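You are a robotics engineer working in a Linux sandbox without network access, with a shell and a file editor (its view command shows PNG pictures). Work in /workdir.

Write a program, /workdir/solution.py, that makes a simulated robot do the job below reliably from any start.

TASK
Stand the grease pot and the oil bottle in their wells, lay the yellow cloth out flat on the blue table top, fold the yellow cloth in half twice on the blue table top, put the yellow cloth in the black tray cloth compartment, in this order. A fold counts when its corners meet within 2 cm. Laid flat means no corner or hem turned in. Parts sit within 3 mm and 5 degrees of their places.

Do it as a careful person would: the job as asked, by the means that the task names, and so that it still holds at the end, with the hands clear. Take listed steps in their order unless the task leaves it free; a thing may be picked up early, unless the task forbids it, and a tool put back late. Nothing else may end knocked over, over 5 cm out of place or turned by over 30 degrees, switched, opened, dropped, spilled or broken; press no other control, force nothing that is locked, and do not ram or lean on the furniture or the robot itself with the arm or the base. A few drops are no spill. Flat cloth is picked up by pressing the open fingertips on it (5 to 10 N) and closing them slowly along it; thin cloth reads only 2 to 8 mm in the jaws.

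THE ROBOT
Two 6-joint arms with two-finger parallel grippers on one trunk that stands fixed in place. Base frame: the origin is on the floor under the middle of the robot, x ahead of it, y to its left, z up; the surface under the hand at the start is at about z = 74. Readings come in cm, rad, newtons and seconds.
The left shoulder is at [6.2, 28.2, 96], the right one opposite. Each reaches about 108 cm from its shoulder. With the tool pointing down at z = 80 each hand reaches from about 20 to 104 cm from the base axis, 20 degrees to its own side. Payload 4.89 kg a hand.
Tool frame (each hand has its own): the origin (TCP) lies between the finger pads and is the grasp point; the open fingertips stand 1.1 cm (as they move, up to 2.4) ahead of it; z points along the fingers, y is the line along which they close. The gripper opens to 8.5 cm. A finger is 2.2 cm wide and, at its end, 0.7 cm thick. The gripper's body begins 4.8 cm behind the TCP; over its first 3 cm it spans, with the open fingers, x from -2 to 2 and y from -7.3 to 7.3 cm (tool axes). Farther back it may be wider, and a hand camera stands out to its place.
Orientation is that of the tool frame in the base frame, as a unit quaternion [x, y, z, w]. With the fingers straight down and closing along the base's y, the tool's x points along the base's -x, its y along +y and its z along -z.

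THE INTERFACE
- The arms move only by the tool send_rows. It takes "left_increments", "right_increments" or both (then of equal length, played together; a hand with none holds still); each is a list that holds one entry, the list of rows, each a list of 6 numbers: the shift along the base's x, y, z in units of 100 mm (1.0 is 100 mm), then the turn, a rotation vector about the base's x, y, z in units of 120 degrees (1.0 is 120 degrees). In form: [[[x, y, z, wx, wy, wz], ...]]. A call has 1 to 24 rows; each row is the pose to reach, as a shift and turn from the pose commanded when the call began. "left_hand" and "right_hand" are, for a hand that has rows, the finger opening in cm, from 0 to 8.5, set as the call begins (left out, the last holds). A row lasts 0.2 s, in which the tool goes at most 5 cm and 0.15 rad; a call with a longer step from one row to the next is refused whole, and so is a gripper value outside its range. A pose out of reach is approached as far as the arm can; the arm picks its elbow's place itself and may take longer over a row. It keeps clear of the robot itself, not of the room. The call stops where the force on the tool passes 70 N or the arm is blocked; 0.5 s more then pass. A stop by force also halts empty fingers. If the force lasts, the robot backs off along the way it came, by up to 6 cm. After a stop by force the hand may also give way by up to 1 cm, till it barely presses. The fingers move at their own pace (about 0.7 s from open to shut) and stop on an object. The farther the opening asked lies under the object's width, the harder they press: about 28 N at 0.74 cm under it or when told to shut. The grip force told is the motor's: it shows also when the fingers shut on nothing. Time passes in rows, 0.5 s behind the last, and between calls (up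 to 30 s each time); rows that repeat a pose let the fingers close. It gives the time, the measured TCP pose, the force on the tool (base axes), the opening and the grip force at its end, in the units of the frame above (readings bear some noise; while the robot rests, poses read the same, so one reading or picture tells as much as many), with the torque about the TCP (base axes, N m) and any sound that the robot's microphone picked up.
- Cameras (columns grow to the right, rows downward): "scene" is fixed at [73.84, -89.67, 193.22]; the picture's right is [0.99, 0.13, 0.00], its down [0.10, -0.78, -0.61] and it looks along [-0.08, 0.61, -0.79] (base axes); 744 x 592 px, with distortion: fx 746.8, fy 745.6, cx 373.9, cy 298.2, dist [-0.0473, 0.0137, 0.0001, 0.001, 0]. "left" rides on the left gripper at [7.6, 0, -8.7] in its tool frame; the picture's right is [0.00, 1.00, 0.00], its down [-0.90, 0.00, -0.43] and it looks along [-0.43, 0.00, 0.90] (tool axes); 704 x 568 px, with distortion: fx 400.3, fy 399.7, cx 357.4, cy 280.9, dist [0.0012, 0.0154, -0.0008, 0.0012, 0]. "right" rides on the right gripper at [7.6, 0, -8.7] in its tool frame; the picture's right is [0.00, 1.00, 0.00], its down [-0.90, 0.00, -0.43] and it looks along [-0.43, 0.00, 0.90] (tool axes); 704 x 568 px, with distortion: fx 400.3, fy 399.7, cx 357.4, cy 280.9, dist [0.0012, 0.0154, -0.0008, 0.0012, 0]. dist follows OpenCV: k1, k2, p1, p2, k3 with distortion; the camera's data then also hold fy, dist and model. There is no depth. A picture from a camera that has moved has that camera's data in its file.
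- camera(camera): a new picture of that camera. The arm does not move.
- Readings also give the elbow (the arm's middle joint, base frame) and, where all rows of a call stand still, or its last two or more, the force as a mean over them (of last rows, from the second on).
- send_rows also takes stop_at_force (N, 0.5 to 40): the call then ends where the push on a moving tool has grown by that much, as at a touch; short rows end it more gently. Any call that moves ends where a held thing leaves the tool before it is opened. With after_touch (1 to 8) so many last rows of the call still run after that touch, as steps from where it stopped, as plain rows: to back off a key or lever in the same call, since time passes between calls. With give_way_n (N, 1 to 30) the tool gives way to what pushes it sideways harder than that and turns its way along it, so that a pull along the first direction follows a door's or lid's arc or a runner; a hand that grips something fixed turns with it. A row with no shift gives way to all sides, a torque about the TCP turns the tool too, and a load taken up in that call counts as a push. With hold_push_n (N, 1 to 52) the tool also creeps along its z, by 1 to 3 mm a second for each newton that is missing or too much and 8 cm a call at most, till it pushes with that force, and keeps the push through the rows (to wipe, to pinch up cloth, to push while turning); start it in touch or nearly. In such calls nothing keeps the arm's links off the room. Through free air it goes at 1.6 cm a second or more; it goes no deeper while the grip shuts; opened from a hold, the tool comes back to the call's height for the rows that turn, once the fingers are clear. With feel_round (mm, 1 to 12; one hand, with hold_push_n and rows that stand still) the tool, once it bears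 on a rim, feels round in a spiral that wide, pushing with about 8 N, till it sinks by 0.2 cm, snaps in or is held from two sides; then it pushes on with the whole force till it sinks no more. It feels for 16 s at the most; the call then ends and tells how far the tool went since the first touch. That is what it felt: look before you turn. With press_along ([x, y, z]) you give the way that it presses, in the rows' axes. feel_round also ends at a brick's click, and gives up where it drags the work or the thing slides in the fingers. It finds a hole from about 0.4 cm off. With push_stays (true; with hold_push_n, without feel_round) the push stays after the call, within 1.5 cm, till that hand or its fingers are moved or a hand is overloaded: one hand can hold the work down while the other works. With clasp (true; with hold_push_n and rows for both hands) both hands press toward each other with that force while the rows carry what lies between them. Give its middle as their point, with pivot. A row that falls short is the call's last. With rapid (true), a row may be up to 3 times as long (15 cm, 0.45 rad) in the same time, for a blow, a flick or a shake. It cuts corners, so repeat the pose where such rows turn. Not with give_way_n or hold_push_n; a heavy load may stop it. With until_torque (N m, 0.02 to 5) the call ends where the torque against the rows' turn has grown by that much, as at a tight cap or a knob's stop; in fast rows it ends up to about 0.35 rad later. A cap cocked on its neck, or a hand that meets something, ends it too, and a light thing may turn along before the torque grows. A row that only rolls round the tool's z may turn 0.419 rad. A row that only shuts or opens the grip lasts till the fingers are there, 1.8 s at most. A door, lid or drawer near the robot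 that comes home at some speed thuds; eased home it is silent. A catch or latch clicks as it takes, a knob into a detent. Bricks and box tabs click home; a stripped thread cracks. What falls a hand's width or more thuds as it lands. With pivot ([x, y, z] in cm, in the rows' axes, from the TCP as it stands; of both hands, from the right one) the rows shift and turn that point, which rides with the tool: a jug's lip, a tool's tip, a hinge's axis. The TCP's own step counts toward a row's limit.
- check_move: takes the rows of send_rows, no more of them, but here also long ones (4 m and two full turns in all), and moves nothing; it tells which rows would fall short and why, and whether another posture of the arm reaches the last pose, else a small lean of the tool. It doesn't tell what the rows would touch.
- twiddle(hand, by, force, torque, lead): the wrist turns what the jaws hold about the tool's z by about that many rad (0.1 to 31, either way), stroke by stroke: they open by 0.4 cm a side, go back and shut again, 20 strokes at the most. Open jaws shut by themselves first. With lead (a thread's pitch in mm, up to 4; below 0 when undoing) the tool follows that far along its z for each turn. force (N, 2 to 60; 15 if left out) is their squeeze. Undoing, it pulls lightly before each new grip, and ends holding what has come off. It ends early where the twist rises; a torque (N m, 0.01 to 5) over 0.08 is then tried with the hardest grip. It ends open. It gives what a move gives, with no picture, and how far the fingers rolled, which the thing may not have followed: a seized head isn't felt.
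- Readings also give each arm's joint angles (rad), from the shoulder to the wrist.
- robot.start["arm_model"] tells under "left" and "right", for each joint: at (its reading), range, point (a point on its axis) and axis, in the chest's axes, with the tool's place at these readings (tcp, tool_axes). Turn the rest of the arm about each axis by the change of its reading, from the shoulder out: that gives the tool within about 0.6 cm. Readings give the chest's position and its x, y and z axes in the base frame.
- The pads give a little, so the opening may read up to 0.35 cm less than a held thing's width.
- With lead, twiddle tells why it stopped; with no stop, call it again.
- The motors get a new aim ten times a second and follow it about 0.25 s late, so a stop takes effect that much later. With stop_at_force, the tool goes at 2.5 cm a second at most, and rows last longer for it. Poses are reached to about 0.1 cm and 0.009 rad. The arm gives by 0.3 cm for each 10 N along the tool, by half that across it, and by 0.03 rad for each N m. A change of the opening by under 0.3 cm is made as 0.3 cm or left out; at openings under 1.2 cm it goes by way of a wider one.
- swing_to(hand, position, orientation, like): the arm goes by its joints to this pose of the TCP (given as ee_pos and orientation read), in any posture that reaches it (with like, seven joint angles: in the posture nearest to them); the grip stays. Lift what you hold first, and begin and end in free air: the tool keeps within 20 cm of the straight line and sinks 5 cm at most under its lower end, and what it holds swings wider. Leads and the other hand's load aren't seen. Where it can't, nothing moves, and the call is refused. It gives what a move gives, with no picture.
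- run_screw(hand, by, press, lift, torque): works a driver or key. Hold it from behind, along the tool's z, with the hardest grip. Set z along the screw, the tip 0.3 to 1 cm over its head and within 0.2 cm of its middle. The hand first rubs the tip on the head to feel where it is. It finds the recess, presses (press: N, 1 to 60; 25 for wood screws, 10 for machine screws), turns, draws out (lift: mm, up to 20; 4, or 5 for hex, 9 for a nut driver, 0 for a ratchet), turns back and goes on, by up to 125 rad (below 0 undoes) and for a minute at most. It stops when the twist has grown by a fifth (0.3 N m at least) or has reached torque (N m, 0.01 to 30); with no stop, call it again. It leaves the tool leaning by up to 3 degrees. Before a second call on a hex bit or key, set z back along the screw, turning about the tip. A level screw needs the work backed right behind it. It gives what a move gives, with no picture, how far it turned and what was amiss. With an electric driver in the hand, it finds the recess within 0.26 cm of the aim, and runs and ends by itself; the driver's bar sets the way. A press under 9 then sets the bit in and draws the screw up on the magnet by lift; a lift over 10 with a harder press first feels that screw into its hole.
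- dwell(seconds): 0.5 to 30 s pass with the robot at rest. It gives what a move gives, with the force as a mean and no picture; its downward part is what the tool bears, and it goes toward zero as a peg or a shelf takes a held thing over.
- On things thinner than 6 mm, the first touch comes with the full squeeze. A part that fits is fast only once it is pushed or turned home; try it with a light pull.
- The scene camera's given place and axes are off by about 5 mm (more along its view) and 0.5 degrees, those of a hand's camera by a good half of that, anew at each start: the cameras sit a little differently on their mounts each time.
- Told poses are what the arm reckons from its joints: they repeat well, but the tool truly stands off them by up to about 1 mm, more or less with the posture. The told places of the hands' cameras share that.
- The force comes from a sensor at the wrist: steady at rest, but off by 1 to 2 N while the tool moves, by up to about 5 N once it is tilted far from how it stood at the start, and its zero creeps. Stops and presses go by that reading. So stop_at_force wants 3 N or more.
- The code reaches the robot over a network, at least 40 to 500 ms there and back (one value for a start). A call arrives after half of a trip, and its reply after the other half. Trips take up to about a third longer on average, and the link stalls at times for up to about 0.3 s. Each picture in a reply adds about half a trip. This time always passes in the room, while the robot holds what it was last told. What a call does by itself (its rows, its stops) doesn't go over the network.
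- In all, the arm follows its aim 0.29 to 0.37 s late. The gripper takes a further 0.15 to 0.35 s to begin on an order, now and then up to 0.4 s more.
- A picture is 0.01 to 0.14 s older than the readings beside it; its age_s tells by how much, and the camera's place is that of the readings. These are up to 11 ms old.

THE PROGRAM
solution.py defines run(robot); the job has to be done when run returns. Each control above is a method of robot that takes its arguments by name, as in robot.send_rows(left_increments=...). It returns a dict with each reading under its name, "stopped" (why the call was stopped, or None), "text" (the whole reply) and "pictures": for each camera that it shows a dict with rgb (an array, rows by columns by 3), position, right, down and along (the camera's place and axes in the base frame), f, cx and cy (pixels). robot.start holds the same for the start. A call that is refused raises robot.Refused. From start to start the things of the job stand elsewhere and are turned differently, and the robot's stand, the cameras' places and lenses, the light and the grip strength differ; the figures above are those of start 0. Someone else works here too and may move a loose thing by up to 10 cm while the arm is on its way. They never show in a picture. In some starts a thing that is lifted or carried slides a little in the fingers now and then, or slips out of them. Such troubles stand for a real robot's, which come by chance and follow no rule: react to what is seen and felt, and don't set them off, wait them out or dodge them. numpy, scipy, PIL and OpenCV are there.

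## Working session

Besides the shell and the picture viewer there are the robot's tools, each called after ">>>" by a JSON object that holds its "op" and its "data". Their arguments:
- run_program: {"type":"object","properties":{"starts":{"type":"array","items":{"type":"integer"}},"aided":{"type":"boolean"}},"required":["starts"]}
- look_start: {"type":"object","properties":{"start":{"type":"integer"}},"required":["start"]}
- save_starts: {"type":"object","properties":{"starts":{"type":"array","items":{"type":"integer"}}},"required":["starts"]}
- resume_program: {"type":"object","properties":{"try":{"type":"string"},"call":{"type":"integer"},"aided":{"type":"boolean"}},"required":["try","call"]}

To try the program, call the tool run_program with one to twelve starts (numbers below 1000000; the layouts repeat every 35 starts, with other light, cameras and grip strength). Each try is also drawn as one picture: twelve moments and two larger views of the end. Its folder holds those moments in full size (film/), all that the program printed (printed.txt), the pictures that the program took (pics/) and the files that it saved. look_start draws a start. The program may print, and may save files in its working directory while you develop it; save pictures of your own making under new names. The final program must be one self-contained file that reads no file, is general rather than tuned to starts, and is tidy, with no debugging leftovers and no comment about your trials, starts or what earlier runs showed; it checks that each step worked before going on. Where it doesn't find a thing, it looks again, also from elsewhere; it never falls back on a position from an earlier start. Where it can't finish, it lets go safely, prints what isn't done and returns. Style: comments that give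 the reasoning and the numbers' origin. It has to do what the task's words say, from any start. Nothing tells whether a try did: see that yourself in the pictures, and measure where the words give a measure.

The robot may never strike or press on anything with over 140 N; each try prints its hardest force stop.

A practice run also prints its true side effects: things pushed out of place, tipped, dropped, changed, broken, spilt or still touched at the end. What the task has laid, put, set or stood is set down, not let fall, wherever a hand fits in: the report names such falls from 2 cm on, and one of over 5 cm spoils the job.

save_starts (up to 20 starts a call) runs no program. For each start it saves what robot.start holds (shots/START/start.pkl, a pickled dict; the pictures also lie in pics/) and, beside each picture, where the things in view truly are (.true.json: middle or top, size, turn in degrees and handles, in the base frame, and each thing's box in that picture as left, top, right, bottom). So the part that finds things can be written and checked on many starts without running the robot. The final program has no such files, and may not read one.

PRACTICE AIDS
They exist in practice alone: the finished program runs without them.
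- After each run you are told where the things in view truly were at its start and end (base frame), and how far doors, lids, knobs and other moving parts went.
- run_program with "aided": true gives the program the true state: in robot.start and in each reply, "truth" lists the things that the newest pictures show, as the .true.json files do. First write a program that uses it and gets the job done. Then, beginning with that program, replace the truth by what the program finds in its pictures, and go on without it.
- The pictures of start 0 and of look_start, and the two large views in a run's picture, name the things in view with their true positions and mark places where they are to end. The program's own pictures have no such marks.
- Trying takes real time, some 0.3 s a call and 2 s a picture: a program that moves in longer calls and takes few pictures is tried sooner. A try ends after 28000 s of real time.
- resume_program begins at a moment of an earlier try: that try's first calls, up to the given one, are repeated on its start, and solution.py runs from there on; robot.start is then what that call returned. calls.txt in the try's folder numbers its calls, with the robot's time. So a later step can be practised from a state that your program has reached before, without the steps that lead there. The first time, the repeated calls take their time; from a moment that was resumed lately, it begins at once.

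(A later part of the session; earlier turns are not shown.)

View /workdir/tmp/m.jpg

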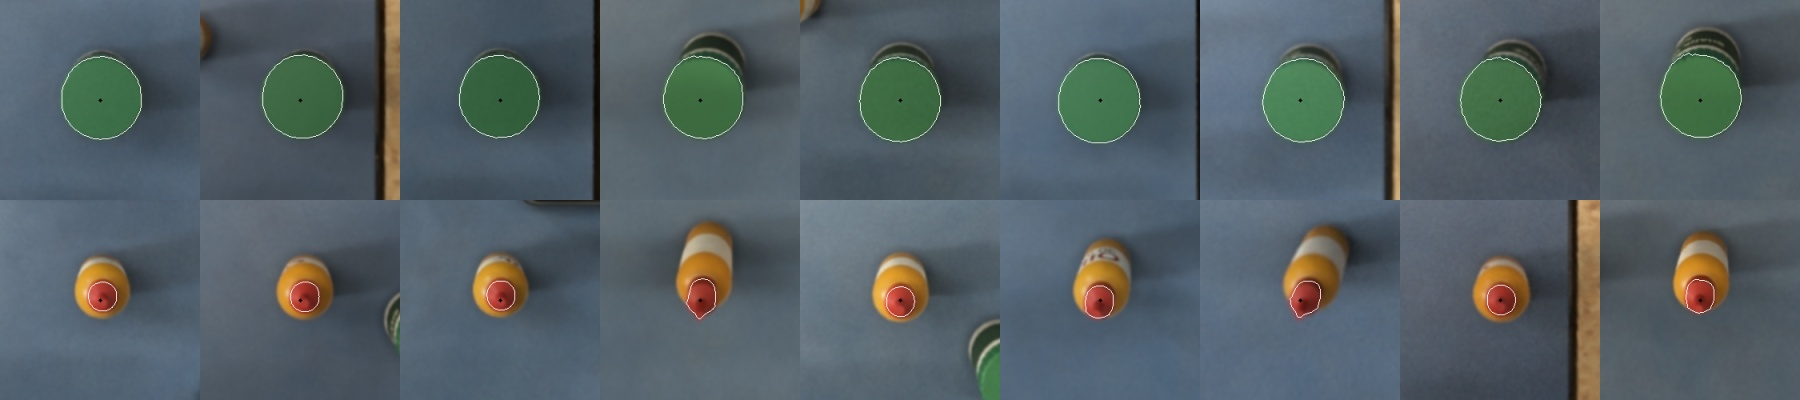

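```bash
cd /workdir && cat dev/a_core.py
```

```text
import itertools

import cv2
import numpy as np
from scipy.optimize import least_squares
from scipy.spatial.transform import Rotation

HANDS = ("left", "right")
SIDE = {"left": 1.0, "right": -1.0}
UP = np.array([0.0, 0.0, 1.0])


class Trouble(Exception):
    """A step cannot be finished; the message says why."""


# ---------------------------------------------------------------------------
# Geometry. Lengths are in cm and angles in rad, in the base frame.
# A hand's pose is [x, y, z, yaw, lean x, lean y]: the place of the shut
# fingertips, the turn about the vertical, and the way in which the fingers
# lean off the vertical, times the angle. At yaw 0 the jaws close along y and
# the hand's camera is on the robot's side of the fingers.
# ---------------------------------------------------------------------------

TIP = 2.45  # shut fingertips ahead of the TCP (robot data; a touch reads the same)
FINGERS_DOWN = np.diag([-1.0, 1.0, -1.0])


def unit(v):
    return np.asarray(v, float) / max(np.linalg.norm(v), 1e-9)


def dist(a, b):
    return float(np.linalg.norm(np.subtract(a, b)))


def heading(v):
    return float(np.arctan2(v[1], v[0]))


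def towards(angle):
    return np.array([np.cos(angle), np.sin(angle)])


def left_of(v):
    return np.array([-v[1], v[0]])


def wrap(angle, period=2 * np.pi):
    return (angle + period / 2) % period - period / 2


def pose(xy, z, yaw=0.0, lean=(0.0, 0.0)):
    return np.array([xy[0], xy[1], z, yaw, lean[0], lean[1]], float)


def raised(p, by):
    return p + [0, 0, by, 0, 0, 0]


def axes_of(p):
    """The tool's axes at pose p, as columns."""
    lean = cv2.Rodrigues(np.array([p[5], -p[4], 0.0]))[0]
    return lean @ cv2.Rodrigues(UP * p[3])[0] @ FINGERS_DOWN


def tcp_of(p):
    return p[:3] - TIP * axes_of(p)[:, 2]


def between(a, b, count):
    """count poses from a (left out) to b."""
    return [a + (b - a) * k / count for k in range(1, count + 1)]


# ---------------------------------------------------------------------------
# The arms' shape, to choose poses that are in reach and clear of each other,
# the table and the wall. The lengths are those of robot.start["arm_model"].
# ---------------------------------------------------------------------------

ARM_FOOT = np.array([6.0, 42.0, 96.0])  # left arm's first axis, at shoulder height
SHOULDER_IN, WRIST_IN = 13.8, 13.3      # offsets out of the arm's plane
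UPPER_ARM, FOREARM, WRIST_LINK, WRIST_TO_TCP = 42.5, 39.2, 10.0, 24.2
LONGEST = 80.0     # of 81.7 stretched out; beyond it the elbow has to race
ROLL_LIMIT = 2.9   # the last joint ends at 3.05


class Arm:
    """One arm's posture (elbow up, as it starts) with its hand at pose p."""

    def __init__(self, hand, p):
        side, tool = SIDE[hand], axes_of(p)
        foot = ARM_FOOT * [1, side, 1]
        tcp = p[:3] - TIP * tool[:, 2]
        wrist = tcp - WRIST_TO_TCP * tool[:, 2]
        span = max(dist(wrist[:2], foot[:2]), WRIST_IN + 1)
        self.bearing = heading(wrist - foot) + side * np.arcsin(WRIST_IN / span)
        ahead = np.append(towards(self.bearing), 0)
        across = np.append(left_of(ahead), 0)
        link = unit(np.cross(tool[:, 2], across))
        inner = wrist - WRIST_LINK * link
        outer = inner + side * WRIST_IN * across
        self.stretch = dist(outer, foot)
        cosine = (UPPER_ARM**2 + self.stretch**2 - FOREARM**2) / (2 * UPPER_ARM * self.stretch)
        rise = np.arctan2(outer[2] - foot[2], (outer - foot) @ ahead) + np.arccos(np.clip(cosine, -1, 1))
        elbow = foot + UPPER_ARM * (np.cos(rise) * ahead + np.sin(rise) * UP)
        inwards = -side * SHOULDER_IN * across
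        self.fits = 22 < self.stretch <= LONGEST and abs(p[3] - self.bearing) < ROLL_LIMIT

        def on_tool(x, y, z):
            return tcp + tool @ [x, y, z]

        # Rods (from, to, radius); the joints' housings overhang by about 2 cm.
        self.rods = [
            (foot + inwards, elbow + inwards, 6.5),
            (elbow, outer, 5.0),
            (outer + 2 * side * across, inner, 5.0),
            (inner - 2 * link, wrist, 5.0),
            (wrist - 2 * tool[:, 2], on_tool(0, 0, -10), 4.5),
            (on_tool(0, 0, -11), on_tool(7.6, 0, -9.7), 2.8),  # camera
            (on_tool(0, -5, -6), on_tool(0, 5, -6), 2.3),      # knuckles
        ]

    def balls(self):
        """The rods as rows of (x, y, z, radius)."""
        rows = []
        for a, b, radius in self.rods:
            along = np.linspace(0, 1, int(dist(a, b) / 4) + 2)[:, None]
            rows.append(np.column_stack([a + along * (b - a), np.full(len(along), radius)]))
        return np.vstack(rows)


def clearance(left, right):
    """The least gap between the two arms at these poses."""
    a, b = Arm("left", left).balls(), Arm("right", right).balls()
    gaps = np.linalg.norm(a[:, None, :3] - b[None, :, :3], axis=2) - a[:, None, 3] - b[None, :, 3]
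    return float(gaps.min())


def within_reach(hand, p, along=None, most=1.0):
    """p, leaning outwards by as little as brings it into reach.

    A lean pulls the wrist back towards the shoulder. With along (a unit
    vector), the fingers lean only along that line.
    """
    outwards = unit(p[:2] - ARM_FOOT[:2] * [1, SIDE[hand]])
    way = outwards if along is None else along * np.sign(along @ outwards)
    for angle in np.arange(0, most + 0.01, 0.04):
        leaning = p + np.r_[0, 0, 0, 0, angle * way]
        if Arm(hand, leaning).stretch <= LONGEST - 0.5:
            break
    return leaning


# ---------------------------------------------------------------------------
# Moving and feeling
# ---------------------------------------------------------------------------

ROW_TURN = 0.13  # rad in a row, of the 0.15 allowed
OPEN = 8.5


class Body:
    """The robot's controls, in terms of poses."""

    def __init__(self, robot):
        self.robot = robot
        self.readings = robot.start

    def at(self, hand):
        tool = Rotation.from_quat(self.readings[hand + "_orientation"]).as_matrix()
        fingers = tool[:, 2]
        lean = unit(fingers[:2]) * np.arccos(np.clip(-fingers[2], -1, 1))
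        upright = cv2.Rodrigues(np.array([-lean[1], lean[0], 0.0]))[0] @ tool
        tip = np.array(self.readings[hand + "_ee_pos"]) + TIP * fingers
        p = pose(tip, tip[2], heading(-upright[:, 0]), lean)
        bearing = Arm(hand, p).bearing
        p[3] = bearing + wrap(p[3] - bearing)  # the side on which the last joint stands
        return p

    def gap(self, hand):
        return self.readings[hand + "_finger_gap"]

    def force(self, hand):
        return np.array(self.readings[hand + "_contact_force"])

    def send(self, rows, jaws=None, **options):
        for hand, hand_rows in rows.items():
            options[hand + "_increments"] = [hand_rows]
            if jaws and hand in jaws:
                options[hand + "_hand"] = float(np.clip(jaws[hand], 0, OPEN))
        self.readings = self.robot.send_rows(**options)

    def stay(self, hands, rows=1, jaws=None, **options):
        self.send({hand: [[0.0] * 6] * rows for hand in hands}, jaws, **options)

    def set_jaws(self, jaws):
        self.stay(list(jaws), 1, jaws)

    def follow(self, paths, speed=4.5, jaws=None, **options):
        """Takes each hand through its poses (equally many for both), at speed cm a row.

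        Tells whether the hands arrived without a stop.
        """
        paths = {hand: np.array([self.at(hand), *poses]) for hand, poses in paths.items()}
        costs = []
        for path in paths.values():
            steps = np.diff(path, axis=0)
            turns = np.linalg.norm(steps[:, 3:], axis=1)
            shifts = np.linalg.norm(steps[:, :3], axis=1) + TIP * np.linalg.norm(steps[:, 4:], axis=1)
            costs.append(np.maximum(shifts / speed, turns / ROW_TURN))
        marks = np.r_[0, np.cumsum(np.max(costs, axis=0) + 1e-6)]
        count = int(np.ceil(marks[-1]))
        samples = np.linspace(0, marks[-1], count + 1)[1:]
        for part in np.array_split(samples, int(np.ceil(count / 24))):
            rows, goals = {}, {}
            for hand, path in paths.items():
                now = self.at(hand)
                poses = np.column_stack([np.interp(part, marks, column) for column in path.T])
                rows[hand] = [self.row(now, p) for p in poses]
                goals[hand] = poses[-1]
            self.send(rows, jaws, **options)
            short = any(dist(self.at(hand)[:3], goal[:3]) > 1.0 or abs(self.at(hand)[3] - goal[3]) > 0.1
                        for hand, goal in goals.items())
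            if self.readings["stopped"] or short:
                return False
        return True

    def move(self, goals, speed=4.5, jaws=None, **options):
        return self.follow({hand: [p] for hand, p in goals.items()}, speed, jaws, **options)

    @staticmethod
    def row(start, goal):
        """A row of send_rows: its units are 10 cm and 120 degrees."""
        turn = Rotation.from_matrix(axes_of(goal) @ axes_of(start).T).as_rotvec()
        return [*map(float, (tcp_of(goal) - tcp_of(start)) / 10), *map(float, turn / np.radians(120))]

    def picture(self, camera):
        return self.robot.camera(camera=camera)["pictures"][camera]
```

```bash
cd /workdir && cat dev/b_vision.py dev/c_bench.py dev/dbg.py
```

```text
# ---------------------------------------------------------------------------
# Seeing. All measuring is done with the hands' cameras, in top views: pictures
# redrawn as they fall on a level plane of known height.
# ---------------------------------------------------------------------------

TABLE_Z = 74.0
CAMERA_AT = np.array([7.6, 0.0, -8.7])  # tool frame
SIGHT = unit([-0.21, 0.0, 0.98])        # middle of the picture's part above the fingers


def viewpoint(hand, xy, height, yaw=0.0):
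    """A pose from which the hand's camera, so high over the table, looks at xy."""
    target = np.append(xy, TABLE_Z)
    outwards = unit(target[:2] - ARM_FOOT[:2] * [1, SIDE[hand]])
    for angle in np.arange(0, 0.9, 0.05):
        p = pose((0, 0), 0, yaw, angle * outwards)
        tool = axes_of(p)
        ray = tool @ SIGHT
        p[:3] = target + ray * height / ray[2] - tool @ CAMERA_AT + TIP * tool[:, 2]
        if Arm(hand, p).stretch <= LONGEST - 1:
            break
    return p


class Shot:
    """A hand camera's picture with its geometry."""

    def __init__(self, picture, hand_pose, gap, mount):
        self.rgb = np.asarray(picture["rgb"], np.uint8)
        self.told_axes = np.array([picture["right"], picture["down"], picture["along"]], float)
        self.told_place = np.array(picture["position"], float)
        self.lens = np.array([[picture["f"], 0, picture["cx"]], [0, picture["fy"], picture["cy"]], [0, 0, 1]])
        self.distortion = np.array(picture["dist"], float)
        self.remount(mount)
        self.free = self.past_fingers(hand_pose, gap)

    def remount(self, mount):
        """Allows for the camera's true seat: a shift and a turn in its own axes."""
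        self.place = self.told_place + mount[:3] @ self.told_axes
        self.axes = cv2.Rodrigues(mount[3:])[0] @ self.told_axes

    def pixels(self, points):
        x, y, depth = np.moveaxis((np.asarray(points) - self.place) @ self.axes.T, -1, 0)
        x, y = (np.clip(v / np.maximum(depth, 1e-3), -3, 3) for v in (x, y))
        k1, k2, p1, p2, k3 = self.distortion
        r2 = x * x + y * y
        swell = 1 + r2 * (k1 + r2 * (k2 + r2 * k3))
        bent = np.stack([x * swell + 2 * p1 * x * y + p2 * (r2 + 2 * x * x),
                         y * swell + 2 * p2 * x * y + p1 * (r2 + 2 * y * y)], axis=-1)
        return bent * self.lens.diagonal()[:2] + self.lens[:2, 2]

    def on_level(self, pixels, z):
        """Where the pixels' rays meet the height z."""
        flat = cv2.undistortPoints(np.asarray(pixels, float).reshape(-1, 1, 2), self.lens, self.distortion)[:, 0]
        rays = np.column_stack([flat, np.ones(len(flat))]) @ self.axes
        return (self.place + rays * ((z - self.place[2]) / rays[:, 2:]))[:, :2]

    def past_fingers(self, hand_pose, gap):
        """The pixels that the hand itself does not cover, from slightly generous boxes round its parts."""
        inner = gap / 2 - 0.3
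        parts = [[(x, y, z) for x in (-3.9, 3.9) for y in (-4.5, 4.5) for z in (-6.0, -8)]]
        for side in (-1, 1):
            parts.append([(x, side * y, z) for x in (-1.4, 1.4) for y in (inner, inner + 1.8) for z in (2.6 - gap / 7, -3)])
            parts.append([(x, side * y, z) for x in (-2.0, 2.0) for y, z in
                          ((inner, -2.4), (inner + 2.2, -2.0), (7.2, -6), (2.0, -6))])
        free = np.ones(self.rgb.shape[:2], np.uint8)
        for corners in parts:
            outline = self.pixels(tcp_of(hand_pose) + np.array(corners) @ axes_of(hand_pose).T)
            cv2.fillConvexPoly(free, cv2.convexHull(outline.astype(np.int32)), 0)
        return free


class TopView:
    """A square of a shot as it falls on the height z; rows run along x, columns along y."""

    def __init__(self, shot, middle, size, z, scale):
        self.shot, self.scale = shot, scale
        self.origin = np.asarray(middle, float) - size / 2
        steps = np.arange(int(size * scale)) / scale
        x, y = np.meshgrid(self.origin[0] + steps, self.origin[1] + steps, indexing="ij")
        where = shot.pixels(np.dstack([x, y, np.full(x.shape, z)])).astype(np.float32)
        smooth = cv2.GaussianBlur(shot.rgb.astype(np.float32) / 255, (0, 0), 0.7)
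        self.rgb = cv2.remap(smooth, where, None, cv2.INTER_LINEAR, borderMode=cv2.BORDER_REPLICATE)
        self.seen = cv2.remap(shot.free, where, None, cv2.INTER_NEAREST) > 0
        self.hue, self.colour, self.light = cv2.split(cv2.cvtColor(self.rgb, cv2.COLOR_RGB2HSV))
        self.x, self.y = x, y

    def hued(self, low, high, colour, light=0.12):
        """The places whose hue lies from low to high degrees, at this saturation or more."""
        return self.seen & ((self.hue - low) % 360 < high - low) & (self.colour > colour) & (self.light > light)

    def within(self, low, high):
        return (self.x > low[0]) & (self.x < high[0]) & (self.y > low[1]) & (self.y < high[1])

    def patches(self, mask, least, join=0.0):
        """The patches of mask of at least this area, largest first; gaps narrower than join are bridged."""
        mask = mask.astype(np.uint8)
        if join:
            mask = cv2.morphologyEx(mask, cv2.MORPH_CLOSE, disc(join / 2 * self.scale))
        hidden = cv2.dilate((~self.seen).astype(np.uint8), disc(2), borderValue=1)
        found = [Patch(self.origin + c[:, 0, ::-1] / self.scale, not hidden[c[:, 0, 1], c[:, 0, 0]].any())
                 for c in cv2.findContours(mask, cv2.RETR_EXTERNAL, cv2.CHAIN_APPROX_NONE)[0]
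                 if cv2.contourArea(c) >= least * self.scale**2]
        return sorted(found, key=lambda patch: -patch.area)


def disc(radius):
    return cv2.getStructuringElement(cv2.MORPH_ELLIPSE, (2 * int(radius) + 1,) * 2)


class Patch:
    """An outline on the level of a top view; whole tells that none of it is out of sight."""

    def __init__(self, outline, whole=True):
        self.outline, self.whole = np.asarray(outline, float), whole
        self.points = self.outline.astype(np.float32)
        moments = cv2.moments(self.points)
        self.area = moments["m00"]
        self.middle = np.array([moments["m10"], moments["m01"]]) / max(self.area, 1e-9)
        self.box = cv2.boxPoints(cv2.minAreaRect(self.points)).astype(float)
        self.width, self.length = sorted(dist(self.box[1], corner) for corner in self.box[[0, 2]])

    def depth_of(self, xy):
        """How far inside the outline xy lies."""
        return cv2.pointPolygonTest(self.points, (float(xy[0]), float(xy[1])), True)


# ---------------------------------------------------------------------------
# The bench: the blue top, the tray on it, and how the cameras truly sit.
# The tray's measures were taken from top views; x runs from its wells to its
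# cloth compartment, and the origin is the middle of its CLOTH label.
# ---------------------------------------------------------------------------

TOP_SIZE = np.array([69.0, 72.4])
TRAY_FLOOR, TRAY_RIM = TABLE_Z + 0.4, TABLE_Z + 3.0
TRAY_LOW, TRAY_HIGH = np.array([-17.7, -10.75]), np.array([11.3, 10.75])
COMPARTMENT = np.array([21.6, 20.6])
LABEL_SIZES = {"CLOTH": (7.1, 2.1), "GREASE": (4.4, 1.4)}
GREASE_LABEL = np.array([-14.3, 7.6])


def labels_in(shot, near, size):
    """The middles of the tray's CLOTH and GREASE labels, if the shot shows both in full."""
    view = TopView(shot, near, size, TRAY_FLOOR, 16)
    ground = cv2.morphologyEx(cv2.blur(view.light, (5, 5)), cv2.MORPH_OPEN, np.ones((53, 53), np.uint8))
    white = view.seen & (view.colour < 0.3) & (view.light > 1.6 * ground)
    slips = [p for p in view.patches(white, 3, join=0.3) if p.whole]
    like = [[p.box.mean(0) for p in slips if abs(p.length - length) < 0.35 and abs(p.width - width) < 0.3]
            for length, width in LABEL_SIZES.values()]
    for pair in itertools.product(*like):
        if abs(dist(*pair) - np.linalg.norm(GREASE_LABEL)) < 0.5:
            return np.array(pair)
    return None


def fit_mounts(sightings):
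    """Each camera's true seat, and the labels' places, from (hand, shot, labels) taken from several sides.

    A seat is off by about 0.25 cm and 0.005 rad (robot data); an arm by 0.05 cm.
    """
    pixels = [shot.pixels(np.column_stack([labels, [TRAY_FLOOR] * 2])) for _, shot, labels in sightings]
    usual = np.tile([0.25, 0.25, 0.45, 0.005, 0.005, 0.005], 2)

    def misfit(guess):
        mounts, errors = dict(zip(HANDS, (guess[:12] * usual).reshape(2, 6))), [guess[:12]]
        for (hand, shot, _), seen in zip(sightings, pixels):
            shot.remount(mounts[hand])
            errors.append((shot.on_level(seen, TRAY_FLOOR).ravel() - guess[12:]) / 0.05)
        return np.concatenate(errors)

    best = least_squares(misfit, np.r_[np.zeros(12), sightings[0][2].ravel()], loss="soft_l1").x
    return dict(zip(HANDS, (best[:12] * usual).reshape(2, 6))), best[12:].reshape(2, 2), np.abs(misfit(best)[12:]).max() * 0.05


class Tray:
    def __init__(self, labels):
        self.origin = labels[0]
        self.turn = wrap(heading(labels[1] - labels[0]) - heading(GREASE_LABEL))
        self.axes = np.array([towards(self.turn), left_of(towards(self.turn))])

    def point(self, xy):
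        return self.origin + np.asarray(xy) @ self.axes

    def clearance(self, xy):
        """How far outside the tray the points xy lie."""
        local = (np.asarray(xy) - self.origin) @ self.axes.T
        return np.max(np.maximum(TRAY_LOW - local, local - TRAY_HIGH), axis=-1)


def blue_top_in(shots):
    """The blue top's least and greatest x and y, and the middle of the dark tray on it; None if not all is seen."""
    views = [TopView(shot, (70, -10), 130, TABLE_Z, 4) for shot in shots]
    view = views[0]
    blue = np.any([v.hued(185, 230, 0.15) for v in views], axis=0)
    tops = view.patches(cv2.morphologyEx(blue.astype(np.uint8), cv2.MORPH_OPEN, disc(2)), 1500)
    if not tops:
        return None
    low, high = tops[0].outline.min(0), tops[0].outline.max(0)
    if np.abs(high - low - TOP_SIZE).max() > 3:
        return None
    grey = np.any([v.seen & (v.colour < 0.25) & (v.light < 0.55) for v in views], axis=0) & ~blue & view.within(low, high)
    trays = view.patches(cv2.morphologyEx(grey.astype(np.uint8), cv2.MORPH_OPEN, disc(6)), 300)
    return (low, high, trays[0].middle) if trays else None
# ---- development only -------------------------------------------------------
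import os, pickle, time
_T0 = time.time(); _N = [0]; TRUTH = {}
def START(): return int(os.getcwd().split('start')[-1].split('_')[0])
def _remember(reply):
    for t in reply.get('truth') or []: TRUTH[t['name']] = t
def cloth_truth():
    c = TRUTH.get('yellow cloth')
    return None if c is None else (c['own_corners'], c['lies_open'], c['top_z'])
def corner_gaps():
    c = np.array(TRUTH['yellow cloth']['own_corners'])
    return {f'{i}{j}': round(dist(c[i], c[j]), 1) for i in range(4) for j in range(i + 1, 4)}
_LOG = open('log.txt', 'w')
def log(*a): print(*a, file=_LOG, flush=True)
_print = print
def print(*a, **k):
    if 'file' not in k: _print(*a, file=_LOG, flush=True)
    _print(*a, **k)
_send, _picture = Body.send, Body.picture
def send(self, rows, jaws=None, **options):
    _send(self, rows, jaws, **options)
    L = self.readings; _N[0] += 1
    s = ' | '.join(f"{h[0]} {np.round(self.at(h), 2).tolist()} F{L[h+'_contact_force']} g{L[h+'_finger_gap']}/{L[h+'_grasp_force']}" for h in rows)
    log(f"   #{_N[0]} [{time.time()-_T0:5.0f}] t={L['time_s']} n={len(next(iter(rows.values())))} {jaws or ''} {options or ''} {s}", (L['stopped'] or '')[:110])
    extra = [l for l in L['text'].split('\n') if not l.startswith(('time_s', 'left_', 'right_', 'chest', 'left joints', 'right joints', 'truth')) and l.strip() and l != L['stopped']]
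    extra = [l for l in extra if not l.startswith('stops so far')]
    if extra: log('      TEXT:', ' / '.join(extra)[:500])
def picture(self, camera, tag=''):
    r = self.robot.camera(camera=camera); _N[0] += 1
    TRUTH.pop('yellow cloth', None); _remember(r)
    P = r['pictures'][camera]
    rec = dict(pic={k: v for k, v in P.items() if k != 'rgb'}, png=cv2.imencode('.png', np.asarray(P['rgb'], np.uint8))[1], truth=r.get('truth'), reply={k: v for k, v in self.readings.items() if k not in ('pictures', 'truth', 'text')})
    if not tag:
        import inspect
        tag = '-'.join(f.function for f in inspect.stack()[1:4] if f.function not in ('view', 'run', '<module>', '<dictcomp>', '<listcomp>'))
    pickle.dump(rec, open(f'p{_N[0]:03d}_{camera}_{tag}.pkl', 'wb'))
    log(f'   #{_N[0]} PIC {camera} {tag}', cloth_truth() or '')
    return P
Body.send, Body.picture = send, picture
```

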